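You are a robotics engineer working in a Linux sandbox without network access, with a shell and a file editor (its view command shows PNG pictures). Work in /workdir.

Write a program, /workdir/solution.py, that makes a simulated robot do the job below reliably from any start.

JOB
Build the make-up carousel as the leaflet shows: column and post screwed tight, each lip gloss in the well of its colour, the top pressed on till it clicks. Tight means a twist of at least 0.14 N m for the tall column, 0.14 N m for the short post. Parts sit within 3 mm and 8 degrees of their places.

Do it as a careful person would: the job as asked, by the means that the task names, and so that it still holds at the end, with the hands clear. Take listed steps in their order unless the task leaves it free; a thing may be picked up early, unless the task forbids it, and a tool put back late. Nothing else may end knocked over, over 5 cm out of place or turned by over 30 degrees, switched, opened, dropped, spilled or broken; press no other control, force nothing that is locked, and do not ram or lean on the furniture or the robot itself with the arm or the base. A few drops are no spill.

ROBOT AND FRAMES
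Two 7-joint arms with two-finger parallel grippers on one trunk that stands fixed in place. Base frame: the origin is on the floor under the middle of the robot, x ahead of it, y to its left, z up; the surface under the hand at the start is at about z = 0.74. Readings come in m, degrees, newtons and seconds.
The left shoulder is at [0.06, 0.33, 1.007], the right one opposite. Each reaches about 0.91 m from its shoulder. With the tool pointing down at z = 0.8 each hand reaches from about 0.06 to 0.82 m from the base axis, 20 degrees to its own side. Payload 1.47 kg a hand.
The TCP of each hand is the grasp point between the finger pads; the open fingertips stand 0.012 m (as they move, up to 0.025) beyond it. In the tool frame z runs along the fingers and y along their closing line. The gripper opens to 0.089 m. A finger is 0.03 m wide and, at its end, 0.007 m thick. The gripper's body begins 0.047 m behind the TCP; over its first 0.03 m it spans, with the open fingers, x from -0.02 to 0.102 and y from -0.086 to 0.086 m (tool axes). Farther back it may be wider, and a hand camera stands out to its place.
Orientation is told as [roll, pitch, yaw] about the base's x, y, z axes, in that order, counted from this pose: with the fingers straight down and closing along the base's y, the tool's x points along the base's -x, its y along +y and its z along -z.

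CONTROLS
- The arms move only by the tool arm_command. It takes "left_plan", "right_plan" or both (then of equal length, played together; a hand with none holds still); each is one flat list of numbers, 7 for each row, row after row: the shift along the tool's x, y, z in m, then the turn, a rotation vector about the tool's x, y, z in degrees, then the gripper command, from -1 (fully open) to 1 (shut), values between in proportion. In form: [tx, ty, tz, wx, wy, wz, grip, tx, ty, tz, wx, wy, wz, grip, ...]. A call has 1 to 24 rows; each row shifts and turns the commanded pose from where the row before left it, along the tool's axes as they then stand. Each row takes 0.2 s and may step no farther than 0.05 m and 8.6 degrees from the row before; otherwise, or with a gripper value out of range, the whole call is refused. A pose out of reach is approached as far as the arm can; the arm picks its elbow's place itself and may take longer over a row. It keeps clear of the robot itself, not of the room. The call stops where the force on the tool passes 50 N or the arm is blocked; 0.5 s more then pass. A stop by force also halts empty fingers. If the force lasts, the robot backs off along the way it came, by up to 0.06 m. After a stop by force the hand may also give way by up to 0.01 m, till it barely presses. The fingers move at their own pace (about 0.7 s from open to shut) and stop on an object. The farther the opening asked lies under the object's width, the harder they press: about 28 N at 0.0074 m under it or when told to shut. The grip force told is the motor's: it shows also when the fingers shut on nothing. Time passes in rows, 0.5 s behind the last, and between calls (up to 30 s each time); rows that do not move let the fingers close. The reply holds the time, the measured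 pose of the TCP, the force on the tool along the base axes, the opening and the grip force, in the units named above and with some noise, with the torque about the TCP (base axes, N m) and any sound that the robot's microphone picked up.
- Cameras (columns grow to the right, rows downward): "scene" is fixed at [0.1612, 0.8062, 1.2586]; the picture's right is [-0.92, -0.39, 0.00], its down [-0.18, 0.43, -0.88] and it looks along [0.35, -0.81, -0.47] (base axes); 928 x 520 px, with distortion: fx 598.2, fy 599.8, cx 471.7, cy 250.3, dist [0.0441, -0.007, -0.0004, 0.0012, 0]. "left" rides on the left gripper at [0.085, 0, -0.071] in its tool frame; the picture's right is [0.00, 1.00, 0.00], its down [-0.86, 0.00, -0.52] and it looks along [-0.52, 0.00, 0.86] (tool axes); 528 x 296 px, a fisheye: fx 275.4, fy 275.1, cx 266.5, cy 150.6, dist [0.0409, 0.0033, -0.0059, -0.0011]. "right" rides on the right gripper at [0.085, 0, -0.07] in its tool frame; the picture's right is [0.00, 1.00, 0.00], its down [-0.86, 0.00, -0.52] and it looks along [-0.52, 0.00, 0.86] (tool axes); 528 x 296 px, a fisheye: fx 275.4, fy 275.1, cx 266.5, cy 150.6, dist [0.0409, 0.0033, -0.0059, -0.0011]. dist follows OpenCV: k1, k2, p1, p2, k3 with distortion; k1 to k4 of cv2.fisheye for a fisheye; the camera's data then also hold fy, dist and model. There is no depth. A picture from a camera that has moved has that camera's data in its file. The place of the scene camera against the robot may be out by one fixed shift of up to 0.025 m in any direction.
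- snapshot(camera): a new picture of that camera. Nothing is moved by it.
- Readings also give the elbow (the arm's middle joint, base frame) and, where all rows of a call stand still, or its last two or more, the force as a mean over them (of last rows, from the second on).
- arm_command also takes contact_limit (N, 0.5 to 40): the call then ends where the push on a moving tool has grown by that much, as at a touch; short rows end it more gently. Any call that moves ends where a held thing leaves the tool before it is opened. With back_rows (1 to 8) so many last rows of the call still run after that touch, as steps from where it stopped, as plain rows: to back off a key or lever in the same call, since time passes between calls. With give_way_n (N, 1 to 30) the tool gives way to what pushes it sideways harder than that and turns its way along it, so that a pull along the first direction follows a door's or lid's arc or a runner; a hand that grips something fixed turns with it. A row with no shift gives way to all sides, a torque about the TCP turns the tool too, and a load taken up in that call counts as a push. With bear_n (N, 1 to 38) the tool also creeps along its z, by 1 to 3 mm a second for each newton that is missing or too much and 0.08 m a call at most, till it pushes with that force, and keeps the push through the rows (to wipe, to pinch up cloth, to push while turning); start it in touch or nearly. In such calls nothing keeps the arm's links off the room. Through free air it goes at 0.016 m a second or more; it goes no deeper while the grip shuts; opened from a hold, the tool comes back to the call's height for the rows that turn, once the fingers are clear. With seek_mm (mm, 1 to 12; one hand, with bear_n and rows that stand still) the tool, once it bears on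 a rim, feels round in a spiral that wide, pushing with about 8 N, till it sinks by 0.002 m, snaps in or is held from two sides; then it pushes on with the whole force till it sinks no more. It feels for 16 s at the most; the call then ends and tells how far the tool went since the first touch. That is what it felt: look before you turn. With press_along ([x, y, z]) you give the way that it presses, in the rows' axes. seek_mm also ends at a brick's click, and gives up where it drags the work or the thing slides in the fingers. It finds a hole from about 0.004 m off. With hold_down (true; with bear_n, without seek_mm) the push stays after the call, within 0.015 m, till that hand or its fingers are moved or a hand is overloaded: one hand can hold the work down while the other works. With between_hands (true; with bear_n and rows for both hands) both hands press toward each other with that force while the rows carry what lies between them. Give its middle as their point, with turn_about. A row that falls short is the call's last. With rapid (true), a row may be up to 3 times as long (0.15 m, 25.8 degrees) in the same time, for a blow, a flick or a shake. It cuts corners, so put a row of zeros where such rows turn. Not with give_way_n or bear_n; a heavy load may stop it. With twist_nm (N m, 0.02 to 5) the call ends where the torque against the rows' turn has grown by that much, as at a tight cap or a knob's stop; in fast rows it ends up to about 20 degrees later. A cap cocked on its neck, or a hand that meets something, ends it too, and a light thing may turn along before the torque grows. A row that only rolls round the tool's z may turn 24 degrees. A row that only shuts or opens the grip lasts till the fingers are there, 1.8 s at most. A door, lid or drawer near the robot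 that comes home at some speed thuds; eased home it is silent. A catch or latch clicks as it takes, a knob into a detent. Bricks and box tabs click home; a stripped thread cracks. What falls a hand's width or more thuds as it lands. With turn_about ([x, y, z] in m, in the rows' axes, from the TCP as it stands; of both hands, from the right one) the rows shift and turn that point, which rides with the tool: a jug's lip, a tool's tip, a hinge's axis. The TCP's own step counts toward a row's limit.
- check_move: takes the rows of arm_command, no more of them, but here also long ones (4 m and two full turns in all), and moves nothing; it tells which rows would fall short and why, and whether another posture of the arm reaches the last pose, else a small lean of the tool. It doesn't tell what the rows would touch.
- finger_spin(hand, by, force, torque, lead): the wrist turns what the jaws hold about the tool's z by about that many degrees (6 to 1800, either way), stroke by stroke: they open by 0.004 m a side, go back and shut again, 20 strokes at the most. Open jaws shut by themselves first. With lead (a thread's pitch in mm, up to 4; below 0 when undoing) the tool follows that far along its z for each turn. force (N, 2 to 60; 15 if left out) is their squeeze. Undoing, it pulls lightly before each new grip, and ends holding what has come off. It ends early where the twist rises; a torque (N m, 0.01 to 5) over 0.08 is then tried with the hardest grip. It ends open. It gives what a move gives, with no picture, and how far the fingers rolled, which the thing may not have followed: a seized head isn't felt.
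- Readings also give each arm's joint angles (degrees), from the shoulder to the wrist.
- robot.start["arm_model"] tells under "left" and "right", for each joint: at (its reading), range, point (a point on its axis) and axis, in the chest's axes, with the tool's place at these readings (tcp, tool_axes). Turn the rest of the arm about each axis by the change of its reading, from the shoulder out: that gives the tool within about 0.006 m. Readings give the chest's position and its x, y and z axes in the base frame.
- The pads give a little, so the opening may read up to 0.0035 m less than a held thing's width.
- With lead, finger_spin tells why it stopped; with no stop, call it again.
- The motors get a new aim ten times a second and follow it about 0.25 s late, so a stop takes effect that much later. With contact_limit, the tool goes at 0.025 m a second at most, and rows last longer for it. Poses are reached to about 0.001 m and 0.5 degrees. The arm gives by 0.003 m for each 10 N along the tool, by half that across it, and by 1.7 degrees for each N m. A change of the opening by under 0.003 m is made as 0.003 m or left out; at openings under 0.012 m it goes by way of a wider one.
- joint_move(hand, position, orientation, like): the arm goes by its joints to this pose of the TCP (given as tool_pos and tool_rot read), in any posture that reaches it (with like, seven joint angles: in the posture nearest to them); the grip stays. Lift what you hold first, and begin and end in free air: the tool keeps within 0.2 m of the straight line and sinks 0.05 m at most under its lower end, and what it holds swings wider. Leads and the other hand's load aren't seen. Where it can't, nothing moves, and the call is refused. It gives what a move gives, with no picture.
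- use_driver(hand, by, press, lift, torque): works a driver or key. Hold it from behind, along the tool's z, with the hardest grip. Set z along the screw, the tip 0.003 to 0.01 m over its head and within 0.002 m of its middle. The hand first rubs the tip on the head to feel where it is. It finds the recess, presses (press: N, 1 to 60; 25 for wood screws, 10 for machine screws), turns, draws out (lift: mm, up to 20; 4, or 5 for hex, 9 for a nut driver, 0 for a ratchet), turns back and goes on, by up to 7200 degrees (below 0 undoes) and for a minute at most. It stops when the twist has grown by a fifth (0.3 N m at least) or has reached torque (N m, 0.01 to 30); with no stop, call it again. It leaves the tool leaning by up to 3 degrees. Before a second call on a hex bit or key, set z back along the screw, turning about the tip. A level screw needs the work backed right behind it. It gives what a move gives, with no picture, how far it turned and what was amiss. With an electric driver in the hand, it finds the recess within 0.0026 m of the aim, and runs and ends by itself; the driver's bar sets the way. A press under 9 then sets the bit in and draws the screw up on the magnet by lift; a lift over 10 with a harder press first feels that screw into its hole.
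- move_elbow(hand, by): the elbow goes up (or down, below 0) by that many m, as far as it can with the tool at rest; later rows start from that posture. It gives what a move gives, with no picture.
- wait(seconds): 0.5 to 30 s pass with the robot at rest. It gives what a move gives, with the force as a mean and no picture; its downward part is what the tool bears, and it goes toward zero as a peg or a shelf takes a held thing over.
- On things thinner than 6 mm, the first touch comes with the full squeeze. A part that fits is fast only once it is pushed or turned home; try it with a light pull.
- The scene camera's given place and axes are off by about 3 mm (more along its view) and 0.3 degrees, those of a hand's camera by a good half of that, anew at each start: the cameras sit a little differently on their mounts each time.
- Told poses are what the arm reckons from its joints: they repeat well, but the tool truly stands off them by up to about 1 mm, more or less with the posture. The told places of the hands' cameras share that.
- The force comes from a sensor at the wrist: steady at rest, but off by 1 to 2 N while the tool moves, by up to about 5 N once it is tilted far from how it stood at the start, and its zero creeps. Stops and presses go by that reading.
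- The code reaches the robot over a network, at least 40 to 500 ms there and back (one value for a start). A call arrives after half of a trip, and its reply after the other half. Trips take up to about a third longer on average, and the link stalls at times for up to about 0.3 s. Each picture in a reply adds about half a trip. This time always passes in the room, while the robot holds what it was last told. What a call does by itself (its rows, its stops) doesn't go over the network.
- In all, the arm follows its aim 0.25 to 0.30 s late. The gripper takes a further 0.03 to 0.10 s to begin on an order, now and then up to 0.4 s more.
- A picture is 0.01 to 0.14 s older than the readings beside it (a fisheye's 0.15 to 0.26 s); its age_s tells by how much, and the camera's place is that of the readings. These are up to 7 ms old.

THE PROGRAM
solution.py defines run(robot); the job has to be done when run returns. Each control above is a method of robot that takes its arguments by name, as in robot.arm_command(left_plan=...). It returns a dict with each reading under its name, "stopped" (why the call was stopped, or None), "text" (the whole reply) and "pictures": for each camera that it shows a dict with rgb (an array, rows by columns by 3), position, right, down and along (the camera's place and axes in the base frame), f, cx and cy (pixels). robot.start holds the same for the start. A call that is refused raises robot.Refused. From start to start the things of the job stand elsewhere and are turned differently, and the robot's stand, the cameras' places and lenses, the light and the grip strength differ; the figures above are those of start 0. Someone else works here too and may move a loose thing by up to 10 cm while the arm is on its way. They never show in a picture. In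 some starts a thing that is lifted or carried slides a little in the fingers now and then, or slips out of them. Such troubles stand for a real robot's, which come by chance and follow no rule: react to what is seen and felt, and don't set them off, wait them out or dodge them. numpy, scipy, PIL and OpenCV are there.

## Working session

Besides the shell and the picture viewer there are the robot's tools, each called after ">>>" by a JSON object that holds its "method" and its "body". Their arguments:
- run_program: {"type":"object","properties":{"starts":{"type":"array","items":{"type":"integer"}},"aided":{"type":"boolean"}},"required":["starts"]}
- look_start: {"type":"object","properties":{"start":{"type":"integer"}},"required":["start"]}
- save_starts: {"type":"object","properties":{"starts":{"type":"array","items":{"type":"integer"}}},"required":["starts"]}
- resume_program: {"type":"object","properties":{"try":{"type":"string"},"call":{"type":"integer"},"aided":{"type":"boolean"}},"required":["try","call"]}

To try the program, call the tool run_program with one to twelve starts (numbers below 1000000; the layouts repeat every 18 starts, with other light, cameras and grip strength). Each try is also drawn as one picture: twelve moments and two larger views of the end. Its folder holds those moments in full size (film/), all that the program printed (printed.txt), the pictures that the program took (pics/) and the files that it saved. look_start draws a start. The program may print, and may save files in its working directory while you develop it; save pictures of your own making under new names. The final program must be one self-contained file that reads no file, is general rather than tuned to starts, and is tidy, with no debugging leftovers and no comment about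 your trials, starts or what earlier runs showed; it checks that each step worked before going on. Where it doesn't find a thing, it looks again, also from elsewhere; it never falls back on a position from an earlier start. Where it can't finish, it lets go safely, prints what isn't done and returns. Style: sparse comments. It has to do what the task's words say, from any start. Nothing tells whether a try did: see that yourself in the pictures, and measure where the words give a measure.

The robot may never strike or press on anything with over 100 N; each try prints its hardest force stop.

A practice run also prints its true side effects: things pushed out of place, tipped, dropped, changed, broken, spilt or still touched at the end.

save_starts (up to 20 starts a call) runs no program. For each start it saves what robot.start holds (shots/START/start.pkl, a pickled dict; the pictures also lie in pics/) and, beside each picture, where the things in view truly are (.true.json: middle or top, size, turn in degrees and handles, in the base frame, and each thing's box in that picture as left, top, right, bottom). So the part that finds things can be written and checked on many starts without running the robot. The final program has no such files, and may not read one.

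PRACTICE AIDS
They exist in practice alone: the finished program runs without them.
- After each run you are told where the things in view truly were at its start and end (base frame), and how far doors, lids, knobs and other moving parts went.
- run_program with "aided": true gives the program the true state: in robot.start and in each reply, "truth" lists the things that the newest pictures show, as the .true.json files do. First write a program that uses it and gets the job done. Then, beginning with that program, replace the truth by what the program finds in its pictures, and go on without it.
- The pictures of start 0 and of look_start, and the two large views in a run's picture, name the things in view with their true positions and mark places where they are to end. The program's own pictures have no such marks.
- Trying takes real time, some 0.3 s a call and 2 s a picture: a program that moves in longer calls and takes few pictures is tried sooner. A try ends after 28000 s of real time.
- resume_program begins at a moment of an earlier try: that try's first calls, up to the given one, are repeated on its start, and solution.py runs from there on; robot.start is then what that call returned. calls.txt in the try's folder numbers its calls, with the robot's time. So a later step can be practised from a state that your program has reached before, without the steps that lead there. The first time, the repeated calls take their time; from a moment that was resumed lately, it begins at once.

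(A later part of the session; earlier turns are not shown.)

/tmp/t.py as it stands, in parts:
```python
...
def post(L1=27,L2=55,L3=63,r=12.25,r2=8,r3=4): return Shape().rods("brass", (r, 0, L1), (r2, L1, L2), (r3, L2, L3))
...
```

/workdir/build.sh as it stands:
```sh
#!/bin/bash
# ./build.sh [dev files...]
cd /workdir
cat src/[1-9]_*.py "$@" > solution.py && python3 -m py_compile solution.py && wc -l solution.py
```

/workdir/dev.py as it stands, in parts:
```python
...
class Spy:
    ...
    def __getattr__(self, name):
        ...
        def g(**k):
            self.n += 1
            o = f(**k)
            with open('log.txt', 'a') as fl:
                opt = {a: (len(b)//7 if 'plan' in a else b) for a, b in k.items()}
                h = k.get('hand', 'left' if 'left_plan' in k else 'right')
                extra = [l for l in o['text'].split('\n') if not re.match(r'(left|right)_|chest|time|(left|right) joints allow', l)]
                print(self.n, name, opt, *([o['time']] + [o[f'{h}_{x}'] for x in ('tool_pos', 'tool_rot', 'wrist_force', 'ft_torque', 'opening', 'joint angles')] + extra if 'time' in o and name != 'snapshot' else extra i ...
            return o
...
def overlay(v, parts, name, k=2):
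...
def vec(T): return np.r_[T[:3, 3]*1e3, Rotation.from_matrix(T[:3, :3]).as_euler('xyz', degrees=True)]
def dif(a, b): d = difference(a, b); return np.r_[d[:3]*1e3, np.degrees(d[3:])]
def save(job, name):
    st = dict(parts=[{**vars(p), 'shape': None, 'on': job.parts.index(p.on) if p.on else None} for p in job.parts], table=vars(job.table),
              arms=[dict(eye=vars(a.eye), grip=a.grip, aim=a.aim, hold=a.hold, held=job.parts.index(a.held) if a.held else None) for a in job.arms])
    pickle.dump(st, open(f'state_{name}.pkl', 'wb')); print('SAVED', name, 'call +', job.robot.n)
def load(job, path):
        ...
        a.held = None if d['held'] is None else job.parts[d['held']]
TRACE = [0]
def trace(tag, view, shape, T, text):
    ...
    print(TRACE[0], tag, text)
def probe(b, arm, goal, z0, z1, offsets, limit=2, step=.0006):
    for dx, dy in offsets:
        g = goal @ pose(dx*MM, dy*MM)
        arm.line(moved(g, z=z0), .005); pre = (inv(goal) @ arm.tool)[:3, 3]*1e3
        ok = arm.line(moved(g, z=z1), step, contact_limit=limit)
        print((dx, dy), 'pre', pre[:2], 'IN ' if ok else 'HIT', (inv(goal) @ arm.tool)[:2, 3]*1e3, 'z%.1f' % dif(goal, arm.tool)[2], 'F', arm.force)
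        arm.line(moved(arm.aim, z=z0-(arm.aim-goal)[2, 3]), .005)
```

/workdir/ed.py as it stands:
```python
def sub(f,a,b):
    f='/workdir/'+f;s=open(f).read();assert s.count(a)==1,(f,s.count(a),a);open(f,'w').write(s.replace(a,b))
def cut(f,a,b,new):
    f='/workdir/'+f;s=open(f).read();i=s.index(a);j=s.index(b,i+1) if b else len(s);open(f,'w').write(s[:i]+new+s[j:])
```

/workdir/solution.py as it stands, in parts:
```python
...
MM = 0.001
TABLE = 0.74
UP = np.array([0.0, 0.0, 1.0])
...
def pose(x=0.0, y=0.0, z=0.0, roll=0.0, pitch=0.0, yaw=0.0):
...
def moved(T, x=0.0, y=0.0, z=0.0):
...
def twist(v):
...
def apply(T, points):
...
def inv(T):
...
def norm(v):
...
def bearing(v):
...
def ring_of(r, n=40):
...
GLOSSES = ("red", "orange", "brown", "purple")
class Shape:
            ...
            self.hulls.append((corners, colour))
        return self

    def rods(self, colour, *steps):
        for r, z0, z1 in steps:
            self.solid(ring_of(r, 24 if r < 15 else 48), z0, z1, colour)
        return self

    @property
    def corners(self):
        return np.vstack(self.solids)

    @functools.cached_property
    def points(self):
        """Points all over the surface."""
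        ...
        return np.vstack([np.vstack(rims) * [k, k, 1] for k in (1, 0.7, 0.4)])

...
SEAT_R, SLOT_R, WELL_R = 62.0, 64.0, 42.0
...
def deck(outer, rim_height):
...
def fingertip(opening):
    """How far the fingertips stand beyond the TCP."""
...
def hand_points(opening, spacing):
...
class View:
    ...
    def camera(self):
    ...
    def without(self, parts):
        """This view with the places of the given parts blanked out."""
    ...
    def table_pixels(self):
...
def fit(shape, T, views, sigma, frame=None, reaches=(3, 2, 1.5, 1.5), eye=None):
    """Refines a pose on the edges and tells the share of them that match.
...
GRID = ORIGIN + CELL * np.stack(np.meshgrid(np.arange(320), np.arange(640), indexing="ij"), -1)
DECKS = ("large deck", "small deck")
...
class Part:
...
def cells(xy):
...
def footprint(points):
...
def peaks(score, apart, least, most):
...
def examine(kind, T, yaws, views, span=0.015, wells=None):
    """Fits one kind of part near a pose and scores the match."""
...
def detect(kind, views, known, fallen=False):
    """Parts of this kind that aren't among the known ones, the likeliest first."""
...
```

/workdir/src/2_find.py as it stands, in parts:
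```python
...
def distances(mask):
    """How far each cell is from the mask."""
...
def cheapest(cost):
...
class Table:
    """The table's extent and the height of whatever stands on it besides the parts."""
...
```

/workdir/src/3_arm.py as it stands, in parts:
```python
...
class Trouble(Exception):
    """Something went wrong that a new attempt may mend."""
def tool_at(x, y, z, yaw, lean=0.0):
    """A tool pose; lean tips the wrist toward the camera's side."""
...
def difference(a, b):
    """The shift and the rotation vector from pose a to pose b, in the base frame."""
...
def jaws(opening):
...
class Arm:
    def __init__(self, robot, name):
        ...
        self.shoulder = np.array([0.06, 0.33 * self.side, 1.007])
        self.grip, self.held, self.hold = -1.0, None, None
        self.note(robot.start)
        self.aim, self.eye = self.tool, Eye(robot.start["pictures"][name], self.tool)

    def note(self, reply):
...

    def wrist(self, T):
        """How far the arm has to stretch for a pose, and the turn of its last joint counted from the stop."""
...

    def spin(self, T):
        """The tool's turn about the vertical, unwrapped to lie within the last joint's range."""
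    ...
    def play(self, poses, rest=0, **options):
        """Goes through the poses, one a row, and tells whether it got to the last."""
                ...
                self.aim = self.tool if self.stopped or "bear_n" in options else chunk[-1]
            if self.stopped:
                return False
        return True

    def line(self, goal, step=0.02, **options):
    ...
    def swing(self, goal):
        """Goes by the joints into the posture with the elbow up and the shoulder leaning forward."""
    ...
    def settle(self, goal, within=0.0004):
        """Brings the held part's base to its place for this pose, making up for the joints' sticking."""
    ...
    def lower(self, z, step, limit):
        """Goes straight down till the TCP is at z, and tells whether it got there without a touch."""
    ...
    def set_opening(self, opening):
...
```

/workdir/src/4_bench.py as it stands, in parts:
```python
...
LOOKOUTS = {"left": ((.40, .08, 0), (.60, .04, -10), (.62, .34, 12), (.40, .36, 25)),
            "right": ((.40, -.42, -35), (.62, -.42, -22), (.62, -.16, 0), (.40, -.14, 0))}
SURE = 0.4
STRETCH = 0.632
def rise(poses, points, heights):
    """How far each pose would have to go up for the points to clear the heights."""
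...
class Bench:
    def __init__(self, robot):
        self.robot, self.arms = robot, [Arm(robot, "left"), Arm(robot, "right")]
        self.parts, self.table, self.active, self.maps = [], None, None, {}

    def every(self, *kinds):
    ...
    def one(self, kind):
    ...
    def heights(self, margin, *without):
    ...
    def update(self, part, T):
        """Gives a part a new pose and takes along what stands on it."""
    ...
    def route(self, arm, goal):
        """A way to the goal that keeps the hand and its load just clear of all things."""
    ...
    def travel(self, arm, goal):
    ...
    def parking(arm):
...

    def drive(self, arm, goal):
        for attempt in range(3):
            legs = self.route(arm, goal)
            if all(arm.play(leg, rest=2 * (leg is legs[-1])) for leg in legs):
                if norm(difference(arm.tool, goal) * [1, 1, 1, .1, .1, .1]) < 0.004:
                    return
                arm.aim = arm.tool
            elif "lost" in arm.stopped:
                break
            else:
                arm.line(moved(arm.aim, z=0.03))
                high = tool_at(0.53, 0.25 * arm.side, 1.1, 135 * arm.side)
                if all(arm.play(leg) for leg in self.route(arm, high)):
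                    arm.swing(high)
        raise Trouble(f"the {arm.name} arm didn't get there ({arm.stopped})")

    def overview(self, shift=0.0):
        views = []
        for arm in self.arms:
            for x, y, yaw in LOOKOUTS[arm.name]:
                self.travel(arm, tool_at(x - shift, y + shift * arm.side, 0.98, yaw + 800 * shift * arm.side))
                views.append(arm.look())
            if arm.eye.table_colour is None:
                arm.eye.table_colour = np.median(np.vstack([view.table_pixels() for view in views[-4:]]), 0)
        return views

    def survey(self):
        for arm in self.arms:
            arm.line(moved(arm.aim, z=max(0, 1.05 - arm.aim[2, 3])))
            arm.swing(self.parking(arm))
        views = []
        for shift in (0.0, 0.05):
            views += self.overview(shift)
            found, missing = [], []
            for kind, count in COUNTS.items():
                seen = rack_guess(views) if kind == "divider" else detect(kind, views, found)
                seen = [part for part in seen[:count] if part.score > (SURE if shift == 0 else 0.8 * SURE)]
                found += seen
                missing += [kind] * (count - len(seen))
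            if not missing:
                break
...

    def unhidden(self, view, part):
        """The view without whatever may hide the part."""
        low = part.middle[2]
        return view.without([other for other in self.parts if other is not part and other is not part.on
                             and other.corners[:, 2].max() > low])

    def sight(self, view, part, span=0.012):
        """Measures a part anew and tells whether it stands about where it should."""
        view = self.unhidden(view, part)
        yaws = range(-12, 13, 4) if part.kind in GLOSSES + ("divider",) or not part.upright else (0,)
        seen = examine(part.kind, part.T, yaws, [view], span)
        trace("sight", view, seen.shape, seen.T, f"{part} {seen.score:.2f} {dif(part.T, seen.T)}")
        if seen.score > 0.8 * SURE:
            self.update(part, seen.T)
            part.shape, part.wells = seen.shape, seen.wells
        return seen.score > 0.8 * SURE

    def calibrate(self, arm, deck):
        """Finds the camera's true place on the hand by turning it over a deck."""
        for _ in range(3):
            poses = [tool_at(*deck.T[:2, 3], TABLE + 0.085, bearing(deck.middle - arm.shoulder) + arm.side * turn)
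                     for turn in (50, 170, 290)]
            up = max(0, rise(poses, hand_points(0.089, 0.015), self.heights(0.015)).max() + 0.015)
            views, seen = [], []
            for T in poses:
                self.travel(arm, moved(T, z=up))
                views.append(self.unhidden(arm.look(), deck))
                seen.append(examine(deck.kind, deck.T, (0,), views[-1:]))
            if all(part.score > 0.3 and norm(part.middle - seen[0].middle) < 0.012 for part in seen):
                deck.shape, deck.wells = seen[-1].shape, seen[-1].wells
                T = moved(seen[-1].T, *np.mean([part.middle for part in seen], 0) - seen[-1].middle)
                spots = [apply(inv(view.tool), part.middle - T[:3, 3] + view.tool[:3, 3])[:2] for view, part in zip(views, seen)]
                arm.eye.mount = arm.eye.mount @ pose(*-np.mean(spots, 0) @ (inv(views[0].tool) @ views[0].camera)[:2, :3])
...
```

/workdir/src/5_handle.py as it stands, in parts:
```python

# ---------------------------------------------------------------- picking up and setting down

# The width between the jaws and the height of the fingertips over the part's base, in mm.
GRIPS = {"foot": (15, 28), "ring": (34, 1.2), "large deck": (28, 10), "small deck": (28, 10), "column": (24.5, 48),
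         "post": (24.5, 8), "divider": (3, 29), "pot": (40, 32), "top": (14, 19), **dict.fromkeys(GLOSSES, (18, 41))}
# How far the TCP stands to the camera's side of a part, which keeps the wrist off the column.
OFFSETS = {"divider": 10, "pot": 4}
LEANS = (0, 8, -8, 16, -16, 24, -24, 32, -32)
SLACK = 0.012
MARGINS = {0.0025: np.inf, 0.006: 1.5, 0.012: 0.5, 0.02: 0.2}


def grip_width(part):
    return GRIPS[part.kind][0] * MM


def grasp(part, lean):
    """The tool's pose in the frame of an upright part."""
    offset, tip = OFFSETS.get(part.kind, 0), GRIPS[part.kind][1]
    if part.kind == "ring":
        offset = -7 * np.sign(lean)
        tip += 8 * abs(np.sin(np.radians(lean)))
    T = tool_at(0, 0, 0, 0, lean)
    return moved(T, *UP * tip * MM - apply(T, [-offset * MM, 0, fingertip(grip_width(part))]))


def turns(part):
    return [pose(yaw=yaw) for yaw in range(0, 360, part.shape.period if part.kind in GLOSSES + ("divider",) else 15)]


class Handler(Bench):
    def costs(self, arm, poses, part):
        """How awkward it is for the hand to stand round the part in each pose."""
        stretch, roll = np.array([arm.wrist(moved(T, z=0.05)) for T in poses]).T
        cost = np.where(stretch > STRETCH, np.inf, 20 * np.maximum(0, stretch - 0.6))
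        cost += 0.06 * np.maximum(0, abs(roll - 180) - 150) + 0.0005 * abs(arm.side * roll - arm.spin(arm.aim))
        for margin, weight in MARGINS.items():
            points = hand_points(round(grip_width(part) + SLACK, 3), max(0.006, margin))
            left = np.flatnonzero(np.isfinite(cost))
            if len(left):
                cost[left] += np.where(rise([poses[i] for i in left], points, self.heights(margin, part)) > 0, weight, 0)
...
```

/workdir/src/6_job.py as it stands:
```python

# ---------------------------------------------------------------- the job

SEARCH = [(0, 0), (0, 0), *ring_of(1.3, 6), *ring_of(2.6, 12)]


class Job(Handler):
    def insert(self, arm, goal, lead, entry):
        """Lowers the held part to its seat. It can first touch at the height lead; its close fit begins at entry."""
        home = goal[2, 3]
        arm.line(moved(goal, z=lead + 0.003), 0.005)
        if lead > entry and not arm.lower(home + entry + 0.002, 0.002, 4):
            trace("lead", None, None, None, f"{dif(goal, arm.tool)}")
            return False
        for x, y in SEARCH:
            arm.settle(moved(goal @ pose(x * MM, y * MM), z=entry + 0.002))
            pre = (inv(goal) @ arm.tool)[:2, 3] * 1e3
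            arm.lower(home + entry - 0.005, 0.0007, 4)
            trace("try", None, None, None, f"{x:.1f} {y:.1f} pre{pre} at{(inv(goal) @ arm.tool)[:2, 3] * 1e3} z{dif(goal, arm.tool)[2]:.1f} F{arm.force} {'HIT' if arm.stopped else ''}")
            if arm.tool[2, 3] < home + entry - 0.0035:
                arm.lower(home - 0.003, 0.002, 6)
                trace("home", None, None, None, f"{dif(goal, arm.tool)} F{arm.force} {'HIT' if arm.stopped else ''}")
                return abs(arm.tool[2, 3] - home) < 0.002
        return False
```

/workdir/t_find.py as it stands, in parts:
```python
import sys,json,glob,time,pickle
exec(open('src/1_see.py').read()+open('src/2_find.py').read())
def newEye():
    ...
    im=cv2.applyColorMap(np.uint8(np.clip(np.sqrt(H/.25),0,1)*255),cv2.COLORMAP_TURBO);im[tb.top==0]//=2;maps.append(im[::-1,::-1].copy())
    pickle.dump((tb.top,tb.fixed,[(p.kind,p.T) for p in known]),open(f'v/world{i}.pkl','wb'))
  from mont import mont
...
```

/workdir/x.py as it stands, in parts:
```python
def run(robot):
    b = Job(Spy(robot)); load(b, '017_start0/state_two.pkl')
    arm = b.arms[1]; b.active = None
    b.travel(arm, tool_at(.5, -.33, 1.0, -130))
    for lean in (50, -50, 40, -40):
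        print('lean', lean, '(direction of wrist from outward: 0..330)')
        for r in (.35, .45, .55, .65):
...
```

```bash
cd /workdir && python3 - <<'EOF'
from ed import *
sub('src/3_arm.py','''        self.grip, self.held, self.hold = -1.0, None, None
''','''        self.grip, self.width = -1.0, 0.0
        self.held = self.hold = self.hold_seen = None
''')
sub('src/3_arm.py','''            if self.stopped:
                return False
''','''            if self.held and not self.gripping:
                trace("slip", None, None, None, f"{self.opening} {self.width} {self.stopped} {vec(self.tool)}")
                raise Trouble(f"the {self.held} slipped out of the fingers")
            if self.stopped:
                return False
''')
sub('src/3_arm.py','''    def wrist(self, T):''','''    @property
    def gripping(self):
        return self.opening > self.width - 0.004

    def wrist(self, T):''')
sub('src/4_bench.py','''        self.parts, self.table, self.active, self.maps = [], None, None, {}
''','''        self.parts, self.doubted, self.maps = [], [], {}
        self.table = self.active = self.site = None
''')
cut('src/4_bench.py','    def drive(','    def survey(','''    def drive(self, arm, goal):
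        for _ in range(3):
            legs = self.route(arm, goal)
            if all(arm.play(leg, rest=2 * (leg is legs[-1])) for leg in legs):
                if norm(difference(arm.tool, goal) * [1, 1, .5, .08, .08, .08]) < 0.0018:
                    return
                arm.aim = arm.tool
                if norm(difference(arm.tool, goal)) < 0.02 and arm.line(goal, rest=2):
                    return
            else:
                trace("blocked", None, None, None, f"{arm.stopped} {vec(arm.tool)} {vec(goal)}")
                arm.line(moved(arm.aim, z=0.03))
                high = tool_at(0.5, 0.33 * arm.side, 1.1, 135 * arm.side)
                if all(arm.play(leg) for leg in self.route(arm, high)):
                    arm.swing(high)
        raise Trouble(f"the {arm.name} arm didn't get there")

    def look_from(self, arm, T):
        arm.grip = -1.0
        self.travel(arm, moved(T, z=max(0, rise([T], hand_points(0.089, 0.015), self.heights(0.015))[0] + 0.02)))
        return arm.look()

    def overview(self, shift=0.0):
        views = []
        for arm in self.arms:
            for x, y, yaw in LOOKOUTS[arm.name]:
                views.append(self.look_from(arm, tool_at(x - shift, y + shift * arm.side, 0.98, yaw + 800 * shift * arm.side)))
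            if arm.eye.table_colour is None:
                arm.eye.table_colour = np.median(np.vstack([view.table_pixels() for view in views[-4:]]), 0)
        return views

    def nearest_arm(self, point):
        return min(self.arms, key=lambda arm: norm(point[:2] - arm.shoulder[:2]))

    def look_around(self, point):
        arm = self.nearest_arm(point)
        out = (point - arm.shoulder)[:2]
        x, y = arm.shoulder[:2] + out * np.clip(norm(out), 0.35, 0.62) / norm(out)
        return [self.look_from(arm, tool_at(x, y, TABLE + 0.17, bearing(out) + arm.side * turn)) for turn in (60, 180, 300)]

    def search(self, part):
        """Looks for a part round its last place, then all over the table."""
        views, others = [], [other for other in self.parts if other is not part and other not in self.doubted]
        for look in (lambda: self.look_around(part.middle), self.overview, lambda: self.overview(0.05)):
            views += [view.without(others) for view in look()]
            found = detect(part.kind, views, others, fallen=True)
            trace("search", None, None, None, f"{part} {[(round(p.score, 2), vec(p.T)) for p in found[:2]]}")
            if found and found[0].score > SURE:
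                self.update(part, found[0].T)
                part.shape, part.wells = found[0].shape, found[0].wells
                return
        raise Trouble(f"the {part} is nowhere to be seen")

    def doubt(self, part):
        self.doubted.append(part)
        return Trouble(f"the {part} isn't where it should be")

''')
cut('src/4_bench.py','    def unhidden(','    def calibrate(','''    def unhidden(self, view, part):
        """The view without whatever may hide the part."""
        low = part.middle[2]
        return view.without([other for other in self.parts if other is not part and other is not part.on
                             and other.corners[:, 2].max() > low])

    def sight(self, view, part):
        """Measures a part anew and tells whether it stands about where it should."""
        view = self.unhidden(view, part)
        yaws = range(-12, 13, 4) if part.kind in GLOSSES or not part.upright else (0,)
        seen = examine(part.kind, part.T, yaws, [view], 0.012, part.wells)
        trace("sight", view, seen.shape, seen.T, f"{part} {seen.score:.2f} {dif(part.T, seen.T)}")
        if seen.score > 0.8 * SURE:
            self.update(part, seen.T)
        return seen.score > 0.8 * SURE

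''')
sub('src/4_bench.py','seen.append(examine(deck.kind, deck.T, (0,), views[-1:]))','seen.append(examine(deck.kind, deck.T, (0,), views[-1:], wells=deck.wells))')
sub('src/4_bench.py','''                deck.shape, deck.wells = seen[-1].shape, seen[-1].wells
''','')
cut('src/4_bench.py','    def calibrate(',None,'''    def calibrate(self, arm, deck):
        """Finds the camera's true place on the hand by turning it over a deck."""
        poses = [tool_at(*deck.T[:2, 3], TABLE + 0.085, bearing(deck.middle - arm.shoulder) + arm.side * turn)
                 for turn in (50, 170, 290)]
        views = [self.unhidden(self.look_from(arm, T), deck) for T in poses]
        seen = [examine(deck.kind, deck.T, (0,), [view], wells=deck.wells) for view in views]
        if any(part.score < 0.3 or norm(part.middle - seen[0].middle) > 0.012 for part in seen):
            raise self.doubt(deck)
        middle = np.mean([part.middle for part in seen], 0)
        error = np.mean([(part.middle - middle) @ view.camera[:3, :3] for view, part in zip(views, seen)], 0)
        arm.eye.mount = arm.eye.mount @ pose(*-error)
        deck.T, share = fit(deck.shape, moved(seen[-1].T, *middle - seen[-1].middle), views, (3, 3, .3, .15, .15, 3),
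                            reaches=(5, 3, 2, 1.5, 1.5), eye=arm.eye)
        trace("cal", views[0], deck.shape, deck.T, f"{arm.name} {share:.2f} {vec(arm.eye.mount)}")
''')
open('src/5_handle.py','w').write('''

# ---------------------------------------------------------------- picking up and setting down

# In mm: the width between the jaws, and how far from the base the fingertips take a standing and a lying part.
GRIPS = {"foot": (15, 28), "ring": (34, 1.2), "large deck": (28, 10), "small deck": (28, 18), "column": (24.5, 48, 40),
         "post": (24.5, 8, 14), "divider": (3, 29, 28), "pot": (40, 32, 24), "top": (14, 19),
         **dict.fromkeys(GLOSSES, (18, 41, 28))}
# How far the TCP stands to the camera's side of a part, which keeps the wrist off the column.
OFFSETS = {"divider": 10, "pot": 4}
LEANS = (0, 8, -8, 16, -16, 24, -24, 32, -32, 40)
# Angles between the hand and a lying part's axis: those that serve to stand it up, and those that only lift it.
TIPPING, LIFTING = (38, -52, 45, -60), (90, -90, 106, -106, 74, -74, 122, -122)
SLACK = 0.012
MARGINS = {0.0025: np.inf, 0.006: 1.5, 0.012: 0.5, 0.02: 0.2}


def grip_width(part):
    return GRIPS[part.kind][0] * MM


def top_grasps(part, most_lean):
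    """Groups of tool poses in the frame of an upright part, each with a penalty."""
    for lean in (lean for lean in LEANS if abs(lean) <= most_lean):
        offset, tip = OFFSETS.get(part.kind, 0), GRIPS[part.kind][1]
        if part.kind == "ring":
            offset = -7 * np.sign(lean)
            tip += 8 * abs(np.sin(np.radians(lean)))
        elif part.kind == "post":
            tip += 8 * abs(np.sin(np.radians(lean)))
        T = tool_at(0, 0, 0, 0, lean)
        T = moved(T, *UP * tip * MM - apply(T, [-offset * MM, 0, fingertip(grip_width(part))]))
        yield abs(lean) / 8, [turn @ T for turn in turns(part)]


def side_grasps(part, leans):
    """The same for a lying part."""
    up = bearing(part.T[2])
    for k, lean in enumerate(leans):
        T = tool_at(0, 0, 0, up + 180 * (lean > 0), lean)
        over_axis = max(-0.004, 0.0018 + 0.015 * abs(np.cos(np.radians(lean))) + TABLE - part.middle[2])
        tip = apply(pose(yaw=up), [over_axis, 0, GRIPS[part.kind][2] * MM])
        yield 0.2 * k, [moved(T, *tip - fingertip(grip_width(part)) * T[:3, 2])]


def turns(part):
    return [pose(yaw=yaw) for yaw in range(0, 360, part.shape.period if part.kind in GLOSSES + ("divider",) else 15)]


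class Handler(Bench):
    def costs(self, arm, poses, part):
        """How awkward it is for the hand to stand round the part in each pose."""
        stretch, roll = np.array([arm.wrist(moved(T, z=0.05)) for T in poses]).T
        cost = np.where(stretch > STRETCH, np.inf, 20 * np.maximum(0, abs(stretch - 0.45) - 0.15))
        cost += 0.06 * np.maximum(0, abs(roll - 180) - 150) + 0.0005 * abs(arm.side * roll - arm.spin(arm.aim))
        for margin, weight in MARGINS.items():
            points = hand_points(round(grip_width(part) + SLACK, 3), max(0.006, margin))
            left = np.flatnonzero(np.isfinite(cost))
            if len(left):
                cost[left] += np.where(rise([poses[i] for i in left], points, self.heights(margin, part)) > 0, weight, 0)
        return cost

    def plan(self, part, groups, places=()):
        """The cost, the arm and the grasp that best serve to take the part, and to bring it to one of the places."""
        best = (np.inf, None, None)
        for (penalty, grasps), arm in itertools.product(groups, self.arms):
            cost = penalty + 0.3 * (arm is not self.active)
            if cost < best[0]:
                picks = self.costs(arm, [part.T @ G for G in grasps], part)
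                cost += picks.min()
                if places and cost < best[0]:
                    cost += self.costs(arm, [T @ G for T in places for G in grasps], part).min()
                if cost < best[0]:
                    best = cost, arm, grasps[picks.argmin()]
        return best

    def pick(self, part, plan):
        """Looks at the part closely, grips it and lifts it clear."""
        _, arm, G = plan
        if arm is None:
            raise Trouble(f"no way to take the {part}")
        before, width, T = part.corners, grip_width(part), part.T @ G
        view = self.look_from(arm, moved(T, z=max(TABLE + 0.085, before[:, 2].max() + 0.04) - T[2, 3]))
        if not self.sight(view, part):
            raise self.doubt(part)
        if norm(part.corners - before).max() > 0.01:
            raise Trouble(f"the {part} has moved")
        T = part.T @ G
        above = moved(T, z=arm.aim[2, 3] - T[2, 3])
        arm.grip = jaws(width + SLACK)
        arm.line(above, rest=2)
        if arm.line(moved(T, *(arm.aim - arm.tool)[:2, 3]), 0.005, contact_limit=5):
            arm.set_opening(0)
            if -0.0045 < arm.opening - width < 0.002:
                miss = difference(np.eye(4), inv(arm.tool) @ T) * [1, 0, 1, 0, 1, 0]
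                arm.held, arm.width, arm.hold, part.on = part, arm.opening, twist(miss) @ inv(G), None
                arm.hold_seen = self.gauge(arm, arm.look(), arm.hold)
                trace("took", None, None, None, f"{arm.name} {arm.opening:.4f} {arm.force} {vec(arm.tool)}")
                arm.line(moved(arm.aim, *0.02 * (part.T[:3, 2] if part.upright else UP)), 0.005)
                arm.line(moved(arm.aim, z=max(0, above[2, 3] - arm.aim[2, 3])))
                return arm
            trace("nogrip", None, None, None, f"{arm.opening:.4f}")
            arm.set_opening(width + SLACK)
        trace("nopick", None, None, None, f"{arm.stopped} {dif(T, arm.tool)}")
        arm.line(above)
        raise Trouble(f"no grip on the {part}")

    def gauge(self, arm, view, hold):
        """The held part's pose in the hand, as the picture shows it."""
        T, share = fit(arm.held.shape, arm.tool @ hold, [view], (3, 0.3, 3, 0.3, 5, 1), frame=arm.tool,
                       reaches=(6, 4, 3, 2, 1.5))
        trace("gauge", view, arm.held.shape, T, f"{arm.held} {share:.2f} {dif(hold, inv(arm.tool) @ T)} {true_hold(arm)}")
        return inv(arm.tool) @ T

    def check_hold(self, arm):
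        """Takes a picture and allows for any sliding in the fingers."""
        view, part = arm.look(), arm.held
        seen = self.gauge(arm, view, arm.hold_seen)
        if norm(apply(seen - arm.hold_seen, part.shape.corners)).max() > 0.003:
            arm.hold, arm.hold_seen = seen @ inv(arm.hold_seen) @ arm.hold, seen
        self.update(part, arm.tool @ arm.hold)
        return view

    def release(self, arm, T):
        part, arm.held = arm.held, None
        self.update(part, T)
        arm.set_opening(grip_width(part) + SLACK)
        arm.line(moved(arm.aim, z=part.corners[:, 2].max() + 0.04 - arm.aim[2, 3]), 0.01)

    def best_place(self, arm, poses, penalties=0):
        """Which of the held part's poses suits the hand best."""
        cost = self.costs(arm, [T @ inv(arm.hold) for T in poses], arm.held) + penalties
        if not np.isfinite(cost.min()):
            raise Trouble(f"no room for the hand with the {arm.held}")
        return poses[cost.argmin()]

    def set_down(self, arm, T):
        self.travel(arm, moved(T @ inv(arm.hold), z=0.02))
        self.check_hold(arm)
        goal = T @ inv(arm.hold)
        arm.line(moved(goal, z=0.006), 0.005)
        arm.lower(goal[2, 3] - 0.004, 0.0012, 3)
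        trace("down", None, None, None, f"{bool(arm.stopped)} {dif(goal, arm.tool)} {arm.force} {vec(T)}")
        self.release(arm, T)

    def free_spots(self, arm, part, count=8):
        """Places within easy reach where the part stands clear of all else, each with a penalty."""
        taken = (self.heights(0.0025, part) > 0) | (self.table.top == 0)
        if self.site is not None and part.kind != "foot":
            taken |= norm(GRID - self.site) < 0.12
        room = distances(taken) - (part.shape.radius if part.upright else part.shape.height / 2)
        cost = (40 * np.maximum(0, 0.06 - room) + 20 * np.maximum(0, abs(norm(GRID - arm.shoulder[:2]) - 0.5) - 0.1)
                + 2 * norm(GRID - part.middle[:2]))
        return [(xy, cost[cells(xy)]) for xy in peaks(np.where(room > 0.01, -cost, -np.inf), 0.05, -np.inf, count)]

    def put_away(self, arm, upright):
        """Sets the held part on a free spot: standing, or lying so that it is easy to stand up."""
        part = arm.held
        rest = pose() if upright else moved(part.T, *-part.middle[:2], part.shape.corners[:, 1].max() + TABLE - part.middle[2])
        rest = moved(rest, z=TABLE * upright)
        poses, penalties = [], []
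        for (xy, penalty), yaw in itertools.product(self.free_spots(arm, part), range(0, 360, 30)):
            poses.append(pose(*xy, yaw=yaw) @ rest)
            penalties.append(penalty)
        if not upright:
            penalties += np.min([self.costs(arm, [T @ G for T in poses], part) + penalty
                                 for penalty, (G,) in side_grasps(Part(part.kind, rest), TIPPING)], 0)
        self.set_down(arm, self.best_place(arm, poses, np.array(penalties)))

    def shift(self, part):
        upright, rest = part.upright, part.T
        arm = self.pick(part, self.plan(part, top_grasps(part, 40) if upright else side_grasps(part, LIFTING)))
        self.put_away(arm, upright)

    def stand_up(self, part):
        if self.plan(part, side_grasps(part, TIPPING))[0] > 2.5:
            self.shift(part)
        self.put_away(self.pick(part, self.plan(part, side_grasps(part, TIPPING))), upright=True)

    def fetch(self, part, places, most_lean):
        """Picks the part up in a way that suits one of the places, and first moves it if that takes it."""
        if not part.upright:
            self.stand_up(part)
        if self.plan(part, top_grasps(part, most_lean), places)[1] is None:
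            self.shift(part)
        return self.pick(part, self.plan(part, top_grasps(part, most_lean), places))
''')
open('src/6_job.py','w').write('''

# ---------------------------------------------------------------- the job

# The leaflet's steps: a part, what it goes on, and in mm the height of its seat there and how far
# over the seat it first meets something and its close fit begins.
STEPS = (("ring", "foot", 16, 50, 37), ("large deck", "foot", 25, 41, 28.5), ("column", "large deck", 29, 12, 12),
         *[("divider", "large deck", 4, 14, 10)] * 4, *[("pot", "large deck", 4, 8, 8)] * 4,
         ("ring", "column", 64, 52, 39), ("small deck", "column", 73, 43, 30), ("post", "small deck", 30, 12, 12),
         *[(colour, "small deck", 4, 13, 13) for colour in GLOSSES], ("top", "post", 55, 9, 9))
SEARCH = [(0, 0), (0, 0), *ring_of(1.3, 6), *ring_of(2.6, 12)]
# How far each kind has to be from the carousel's axis, and the trouble of moving it away.
CLEARANCES = {"large deck": (0.085, 4), "small deck": (0.11, 2), "pot": (0.11, 1), "column": (0.11, 50),
              "divider": (0.11, 50), **dict.fromkeys(("ring", "post", "top") + GLOSSES, (0.12, 1))}
TWIST, PITCH, PRESS = 0.22, 1.25, 40


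class Job(Handler):
    def choose_site(self):
        """A place for the carousel that both arms reach and that takes the least clearing."""
        reach = np.max([norm(GRID - arm.shoulder[:2]) for arm in self.arms], 0)
        cost = 20 * np.maximum(0, reach - 0.6) + 50 * (reach > 0.66) + norm(GRID - self.one("foot").middle[:2])
        cost += 50 * (distances(1 - self.table.top) < 0.09) + 50 * (distances(self.table.fixed) < 0.11)
        for part in self.every(*CLEARANCES):
            gap, trouble = CLEARANCES[part.kind]
            spare = distances(footprint(part.corners)) - gap
            cost += np.where(spare < 0.004, trouble, 0.3 * np.maximum(0, 1 - spare / 0.02))
        self.site = cheapest(cost)
        trace("site", None, None, None, f"{self.site * 1e3} {cost.min():.1f}")

    def clear_site(self):
        for part in self.every(*CLEARANCES):
            if part.on is None and distances(footprint(part.corners))[cells(self.site)] < CLEARANCES[part.kind][0] - 0.006:
                self.shift(part) if part.upright else self.stand_up(part)

    def place_foot(self):
        foot = self.one("foot")
        self.choose_site()
        self.clear_site()
        if norm(foot.middle[:2] - self.site) > 0.005:
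            place = pose(*self.site, TABLE)
            arm = self.fetch(foot, [place], 16)
            self.set_down(arm, self.best_place(arm, [place @ turn for turn in turns(foot)]))
            arm.grip = -1.0
            arm.play([])
            if not self.sight(arm.look(), foot):
                raise self.doubt(foot)

    def seats(self, kind, base, height):
        """The free seats for this kind of part, in the frame of the part that it goes on."""
        radius, yaws = 0, (0,)
        if kind in GLOSSES:
            radius, yaws = WELL_R, (90 * base.wells.index(kind),)
        elif kind in ("divider", "pot"):
            radius, yaws = (SLOT_R, range(0, 360, 90)) if kind == "divider" else (SEAT_R, range(45, 360, 90))
        seats = [pose(yaw=yaw) @ pose(radius * MM, 0, height * MM) for yaw in yaws]
        return [seat for seat in seats
                if all(norm((base.T @ seat - other.T)[:3, 3]) > 0.015 for other in self.every(kind) if other.on is base)]

    def enter(self, arm, goal, lead, entry):
        """Lowers the held part till it has entered its close fit, feeling about for it if need be."""
        home = goal[2, 3]
        if lead > entry + 0.005:
            arm.settle(moved(goal, z=lead + 0.004), 0.001)
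            if not arm.lower(home + entry + 0.003, 0.002, 4):
                trace("lead", None, None, None, f"{dif(goal, arm.tool)}")
                return False
        for x, y in SEARCH:
            arm.settle(moved(goal @ pose(x * MM, y * MM), z=entry + 0.003))
            arm.lower(home + entry - 0.005, 0.0007, 4)
            trace("try", None, None, None, f"{x:.1f} {y:.1f} at{(inv(goal) @ arm.tool)[:2, 3] * 1e3} z{dif(goal, arm.tool)[2]:.1f} F{arm.force} {'HIT' if arm.stopped else ''}")
            if arm.tool[2, 3] < home + entry - 0.0035:
                return True
        return False

    def lower_home(self, arm, home):
        arm.lower(home - 0.003, 0.002, 6)
        trace("home", None, None, None, f"{1e3 * (arm.tool[2, 3] - home):.1f} F{arm.force} {'HIT' if arm.stopped else ''}")
        return abs(arm.tool[2, 3] - home) < 0.0025

    def screw_home(self, arm, home):
        arm.lower(home, 0.0007, 4)
        trace("thread", None, None, None, f"{1e3 * (arm.tool[2, 3] - home):.1f} F{arm.force} {'HIT' if arm.stopped else ''}")
        for _ in range(3):
            arm.note(self.robot.finger_spin(hand=arm.name, by=900, force=30, torque=TWIST, lead=PITCH))
            arm.aim, arm.grip = arm.tool, jaws(arm.opening)
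            trace("spin", None, None, None, f"{1e3 * (arm.tool[2, 3] - home):.1f} {arm.reply['text'].splitlines()[-3:]}")
            if "torque asked for" in arm.reply["text"]:
                return abs(arm.tool[2, 3] - home) < 0.003
        return False

    def press_home(self, arm, home):
        for limit in (15, 25, PRESS):
            arm.lower(home - 0.004 - limit * 0.0003, 0.0007, limit)
            trace("press", None, None, None, f"{1e3 * (arm.tool[2, 3] - home):.1f} F{arm.force} {arm.stopped} {arm.reply.get('sound')} {'click' in arm.reply['text']}")
            if "click" in arm.reply["text"]:
                return True
        return False

    def install(self, kind, onto, height, lead, entry):
        self.clear_site()
        base, lead, entry = self.one(onto), lead * MM, entry * MM
        part = min((part for part in self.every(kind) if part.on is None), key=lambda part: norm(part.middle[:2] - self.site))
        seats = self.seats(kind, base, height)
        arm = self.fetch(part, [base.T @ seat for seat in seats], 24 if kind in GLOSSES + ("pot", "divider") else 0)
        seat = inv(base.T) @ self.best_place(arm, [base.T @ seat @ turn for seat in seats for turn in turns(part)])
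        aside = pose(-0.02, (part.shape.radius + 0.06) * arm.side) if kind in DECKS else pose()
        self.travel(arm, moved(base.T @ seat @ inv(arm.hold) @ aside, z=lead + 0.015))
        if not self.sight(self.check_hold(arm), base):
            raise self.doubt(base)
        goal = base.T @ seat @ inv(arm.hold)
        if kind in DECKS:
            self.travel(arm, moved(goal, z=lead + 0.015))
        drive_home = {"column": self.screw_home, "post": self.screw_home, "top": self.press_home}.get(kind, self.lower_home)
        if not (self.enter(arm, goal, lead, entry) and drive_home(arm, goal[2, 3])):
            arm.line(moved(arm.aim, z=goal[2, 3] + lead + 0.015 - arm.aim[2, 3]), 0.005)
            raise Trouble(f"the {part} didn't go home")
        self.release(arm, base.T @ seat)
        part.on = base
        arm.set_opening(0.089)
        if not self.sight(arm.look(), part) or norm((part.T - base.T @ seat)[:3, 3]) > 0.004:
            part.on = None
            raise self.doubt(part)

    def recover(self):
        """Empties the hands and finds whatever has gone astray."""
        for arm in self.arms:
            part = arm.held
            if part and arm.gripping:
                self.check_hold(arm)
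                self.put_away(arm, part.upright)
            elif part:
                arm.held, part.T = None, pose(*(arm.tool @ arm.hold)[:2, 3], TABLE)
                self.doubted.append(part)
        while self.doubted:
            self.search(self.doubted[-1])
            self.doubted.pop()

    def persist(self, action, *args):
        for _ in range(5):
            try:
                self.recover()
                return action(*args)
            except Trouble as trouble:
                print(f"Trying again: {trouble}.")
                last = trouble
                halt(self)
        raise last

    def prepare(self):
        missing = self.survey()
        if missing:
            raise Trouble(f"not found: {', '.join(missing)}")
        for arm, kind in zip(self.arms[::-1], DECKS[::-1]):
            self.persist(self.calibrate, arm, self.one(kind))
        self.persist(self.place_foot)

    def build(self):
        for step in STEPS[sum(part.on is not None for part in self.parts):]:
            self.persist(self.install, *step)
            save(self, sum(part.on is not None for part in self.parts))
        for arm in self.arms:
            self.drive(arm, self.parking(arm))
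''')
sub('dev.py','''            o = f(**k)
''','''            o = f(**k)
            if o.get('truth'): TRUTH[:] = o['truth']['things'] if isinstance(o['truth'], dict) else o['truth']
''')
sub('dev.py','''; print('SAVED', name, 'call +', job.robot.n)''','''; print('SAVED', name, '+', job.robot.n)''')
cut('dev.py','TRACE = [0]','def probe','''TRACE, TRUTH, HALTS = [0], [], [99]
QUIET = ['took', 'gauge', 'sight', 'try', 'home', 'down', 'cal', 'site', 'thread', 'spin', 'press']
def trace(tag, view, shape, T, text):
    TRACE[0] += 1
    if view is not None: overlay(view, [(shape, T)], f'o{TRACE[0]:03d}_{tag}')
    print(TRACE[0], tag, text, file=open('trace.txt', 'a'))
_print = print
def print(*a, **k):
    if 'file' not in k: _print(*a, file=open('trace.txt', 'a'))
    if 'file' in k or not str(a[0]).startswith('SAVED'): _print(*a, **k)
class Halt(Exception): pass
def halt(job):
    save(job, f'trouble{TRACE[0]}')
    HALTS[0] -= 1
    if HALTS[0] < 0: raise Halt
def true_hold(arm):
    if not TRUTH: return ''
    m = apply(arm.tool @ arm.hold, [0, 0, arm.held.shape.height / 2])
    t = min(TRUTH, key=lambda t: norm(np.array(t['centre']) - m))
    d = (np.array(t['centre']) - m) @ arm.tool[:3, :3] * 1e3
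    return f"true {d}" if norm(d) < 30 else ''
''')
open('x.py','w').write('''def run(robot):
    b = Job(Spy(robot)); HALTS[0] = 1
    try:
        b.prepare(); save(b, 0); b.build()
    except Halt: pass
''')
EOF
./build.sh dev.py x.py; python3 -m pyflakes solution.py 2>/dev/null | head
```

```text
1384 solution.py
```

>>> {"method": "run_program", "body": {"starts": [0], "aided": true}}

```text
start 0: the program crashed; ended at 48 s after 21 calls; force stops 0; side effects: none; picture: runs/019_start0/film.png
truly, at the start (base frame, m): carousel foot middle [0.654, -0.098, 0.773], turned 70.0 degrees; bearing ring middle [0.729, 0.044, 0.744], turned 96.0 degrees; bearing ring middle [0.515, -0.083, 0.744], turned 84.0 degrees; divider middle [0.428, 0.28, 0.768], turned -90.0 degrees; brush pot middle [0.696, 0.21, 0.763], turned 48.0 degrees; divider middle [0.461, 0.28, 0.768], turned -90.0 degrees; brush pot middle [0.637, 0.05, 0.763], turned -124.0 degrees; divider middle [0.5, 0.28, 0.768], turned -90.0 degrees; brush pot middle [0.58, 0.331, 0.763], turned -92.0 degrees; divider middle [0.536, 0.28, 0.768], turned -90.0 degrees; brush pot middle [0.455, 0.426, 0.763], turned -126.0 degrees; lip gloss middle [0.574, -0.476, 0.771], turned -118.0 degrees; lip gloss middle [0.538, -0.555, 0.771], turned -88.0 degrees; lip gloss middle [0.827, -0.445, 0.771], turned 4.0 degrees; lip gloss middle [0.43, -0.131, 0.771], turned 28.0 degrees; large deck middle [0.48, 0.12, 0.754], turned -80.0 degrees
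truly, at the end (base frame, m): carousel foot middle [0.654, -0.098, 0.773], turned 70.0 degrees; bearing ring middle [0.729, 0.044, 0.744], turned 96.0 degrees; bearing ring middle [0.515, -0.083, 0.744], turned 84.0 degrees; divider middle [0.428, 0.28, 0.768], turned -90.0 degrees; brush pot middle [0.696, 0.21, 0.763], turned 48.0 degrees; divider middle [0.461, 0.28, 0.768], turned -90.0 degrees; brush pot middle [0.637, 0.05, 0.763], turned -124.0 degrees; divider middle [0.5, 0.28, 0.768], turned -90.0 degrees; brush pot middle [0.58, 0.331, 0.763], turned -92.0 degrees; divider middle [0.536, 0.28, 0.768], turned -90.0 degrees; brush pot middle [0.455, 0.426, 0.763], turned -126.0 degrees; lip gloss middle [0.574, -0.476, 0.771], turned -118.0 degrees; lip gloss middle [0.538, -0.555, 0.771], turned -88.0 degrees; lip gloss middle [0.827, -0.445, 0.771], turned 4.0 degrees; lip gloss middle [0.43, -0.131, 0.771], turned 28.0 degrees; large deck middle [0.48, 0.12, 0.754], turned -80.0 degrees
Traceback (most recent call last):
  File "solution.py", line 1383, in run
    b.prepare(); save(b, 0); b.build()
    ~~~~~~~~~^^
  File "solution.py", line 1294, in prepare
    missing = self.survey()
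  File "solution.py", line 919, in survey
    seen = rack_guess(views) if kind == "divider" else detect(kind, views, found)
                                                       ~~~~~~^^^^^^^^^^^^^^^^^^^^
  File "solution.py", line 584, in detect
    taken |= footprint(part.corners)
                       ^^^^^^^^^^^^
  File "solution.py", line 439, in corners
    return self.corners
           ^^^^^^^^^^^^
  File "solution.py", line 439, in corners
    return self.corners
           ^^^^^^^^^^^^
  File "solution.py", line 439, in corners
    return self.corners
           ^^^^^^^^^^^^
RecursionError: maximum recursion depth exceeded
```

```bash
cd /workdir && python3 - <<'EOF'
from ed import *
sub('src/2_find.py','        return self.corners\n','        return apply(self.T, self.shape.corners)\n')
EOF
./build.sh dev.py x.py; python3 t_find.py 3 | cut -c1-200
cat > t_plan.py <<'EOF'
import pickle,sys,time
exec(open('solution.py').read())
class R:
    Refused=Exception
    start=pickle.load(open('shots/0/start.pkl','rb'))
    n=0
def trace(*a): _print(a[0],a[-1])
for i in range(9):
    top,fixed,parts=pickle.load(open(f'v/world{i}.pkl','rb'))
    b=Job(R);b.parts=[Part(k,T) for k,T in parts];b.table=Table.__new__(Table);b.table.top,b.table.fixed=top,fixed
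    t=time.time();b.choose_site();post=b.one('post')
    c,arm,G=b.plan(post,side_grasps(post,TIPPING));c2,arm2,G2=b.plan(post,side_grasps(post,LIFTING))
    b.set_down=lambda arm,T:_print('  down',vec(T),'tool',vec(T@inv(arm.hold)),np.array(arm.wrist(T@inv(arm.hold)))*[100,1])
    _print(i,vec(post.T),round(c,2),round(c2,2),time.time()-t)
    if c<2.5: arm.held,arm.hold=post,inv(G);b.put_away(arm,True)
    else: arm2.held,arm2.hold=post,inv(G2);b.put_away(arm2,False)
EOF
python3 t_plan.py
```

```text
1384 solution.py
3: large 0.55/0.06; foot 0.64/0.00; small 0.50/0.00; colum 0.69/0.24; top 0.75/0.30; pot 0.78/0.00; red 0.63/0.00; orang 0.65/0.00; brown 0.67/0.10; purpl 0.52/0.00; post 0.59/0.38; ring 0.54/0.24; di
site [572.5 -85. ] 2.4
0 [437.2 -36.1 752.3  90.   -0.  -24.7] inf 0.38 0.10769963264465332
  down [ 424.6 -511.1  752.2   90.    -0.     5.3] tool [ 425.9 -525.1  772.9 -180.     0.    95.3] [33.9 56.7]
site [572.5   2.5] 1.8
1 [ 592.3 -509.9  752.3   90.     0.  -117.2] 0.4 0.39 0.08751940727233887
  down [ 565. -495.  740.    0.    0.  -60.] tool [ 579.3 -486.7  773.4  180.    38.    30. ] [ 59.  137.8]
site [532.5 -72.5] 0.9
2 [ 654.  -435.2  752.2   90.     0.   106.5] inf 0.58 0.08655810356140137
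  down [ 680.3 -374.2  752.3   90.     0.  -133.5] tool [ 670.2 -364.5  772.9  180.     0.   136.5] [53.5 40.3]
site [ 467.5 -110. ] 2.2
3 [ 765.  -223.2  752.3   90.    -0.   173. ] inf 1.34 0.08715057373046875
  down [ 636.4 -359.8  752.2   90.    -0.   -37. ] tool [ 632.1 -365.6  771.9  180.    16.    53. ] [ 53.9 127.6]
site [562.5 -25. ] 0.7
4 [ 517.4 -489.2  752.3   90.     0.   140.3] inf 0.45 0.08705306053161621
  down [ 491.6 -465.5  752.2   90.     0.    20.3] tool [ 496.4 -478.6  772.9 -180.     0.   110.3] [38.5 50.9]
site [ 462.5 -115. ] 0.3
5 [ 502.4 -596.4  752.2   90.    -0.   172.7] inf 0.42 0.08637690544128418
  down [ 541.6 -585.4  752.2   90.    -0.   -67.3] tool [ 528.6 -590.8  772.9  180.     0.    22.7] [ 46.  128.2]
site [580.   0.] 0.6
6 [ 800.  -247.4  752.3   90.    -0.   -80.4] 0.79 1.19 0.0882561206817627
  down [ 542.5 -497.5  740.     0.     0.   180. ] tool [ 542.5 -515.1  771.4  180.    45.   -90. ] [ 53.4 238.3]
site [490.  -87.5] 0.1
7 [ 641.4 -497.3  752.3   90.     0.   136. ] 1.52 1.15 0.08919668197631836
  down [ 595.  -547.5  740.     0.     0.   150. ] tool [ 585.8 -563.4  766.3  180.   -60.    60. ] [52.8 72.7]
site [557.5 -75. ] 0.9
8 [ 775.2 -504.   752.3   90.     0.   -50.5] 0.35 1.41 0.08537864685058594
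  down [ 517.5 -637.5  740.     0.     0.    30. ] tool [ 509.2 -623.2  773.4  180.    38.   120. ] [34.9 46.1]
```

>>> {"method": "run_program", "body": {"starts": [0], "aided": true}}

```text
start 0: the program ran to its end; ended at 588 s after 217 calls; force stops 0; side effects: none; picture: runs/020_start0/film.png
truly, at the start (base frame, m): carousel foot middle [0.654, -0.098, 0.773], turned 70.0 degrees; bearing ring middle [0.729, 0.044, 0.744], turned 96.0 degrees; bearing ring middle [0.515, -0.083, 0.744], turned 84.0 degrees; divider middle [0.428, 0.28, 0.768], turned -90.0 degrees; brush pot middle [0.696, 0.21, 0.763], turned 48.0 degrees; divider middle [0.461, 0.28, 0.768], turned -90.0 degrees; brush pot middle [0.637, 0.05, 0.763], turned -124.0 degrees; divider middle [0.5, 0.28, 0.768], turned -90.0 degrees; brush pot middle [0.58, 0.331, 0.763], turned -92.0 degrees; divider middle [0.536, 0.28, 0.768], turned -90.0 degrees; brush pot middle [0.455, 0.426, 0.763], turned -126.0 degrees; lip gloss middle [0.574, -0.476, 0.771], turned -118.0 degrees; lip gloss middle [0.538, -0.555, 0.771], turned -88.0 degrees; lip gloss middle [0.827, -0.445, 0.771], turned 4.0 degrees; lip gloss middle [0.43, -0.131, 0.771], turned 28.0 degrees; large deck middle [0.48, 0.12, 0.754], turned -80.0 degrees
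truly, at the end (base frame, m): carousel foot middle [0.573, -0.086, 0.773], turned 92.0 degrees; bearing ring middle [0.655, 0.397, 0.744], turned 85.0 degrees; divider middle [0.428, 0.28, 0.768], turned -90.0 degrees; brush pot middle [0.696, 0.21, 0.763], turned 48.0 degrees; divider middle [0.461, 0.28, 0.768], turned -90.0 degrees; brush pot middle [0.637, 0.05, 0.763], turned -124.0 degrees; divider middle [0.5, 0.28, 0.768], turned -90.0 degrees; brush pot middle [0.58, 0.331, 0.763], turned -92.0 degrees; divider middle [0.613, -0.036, 0.791], turned 53.0 degrees; brush pot middle [0.455, 0.426, 0.763], turned -126.0 degrees; lip gloss middle [0.574, -0.476, 0.771], turned -118.0 degrees; lip gloss middle [0.538, -0.555, 0.771], turned -88.0 degrees; lip gloss middle [0.827, -0.445, 0.771], turned 4.0 degrees; lip gloss middle [0.43, -0.131, 0.771], turned 28.0 degrees; large deck middle [0.573, -0.086, 0.779], turned -127.0 degrees; small deck middle [0.456, -0.275, 0.754], turned 33.0 degrees
Trying again: the divider isn't where it should be.
Trying again: the divider is nowhere to be seen.
```

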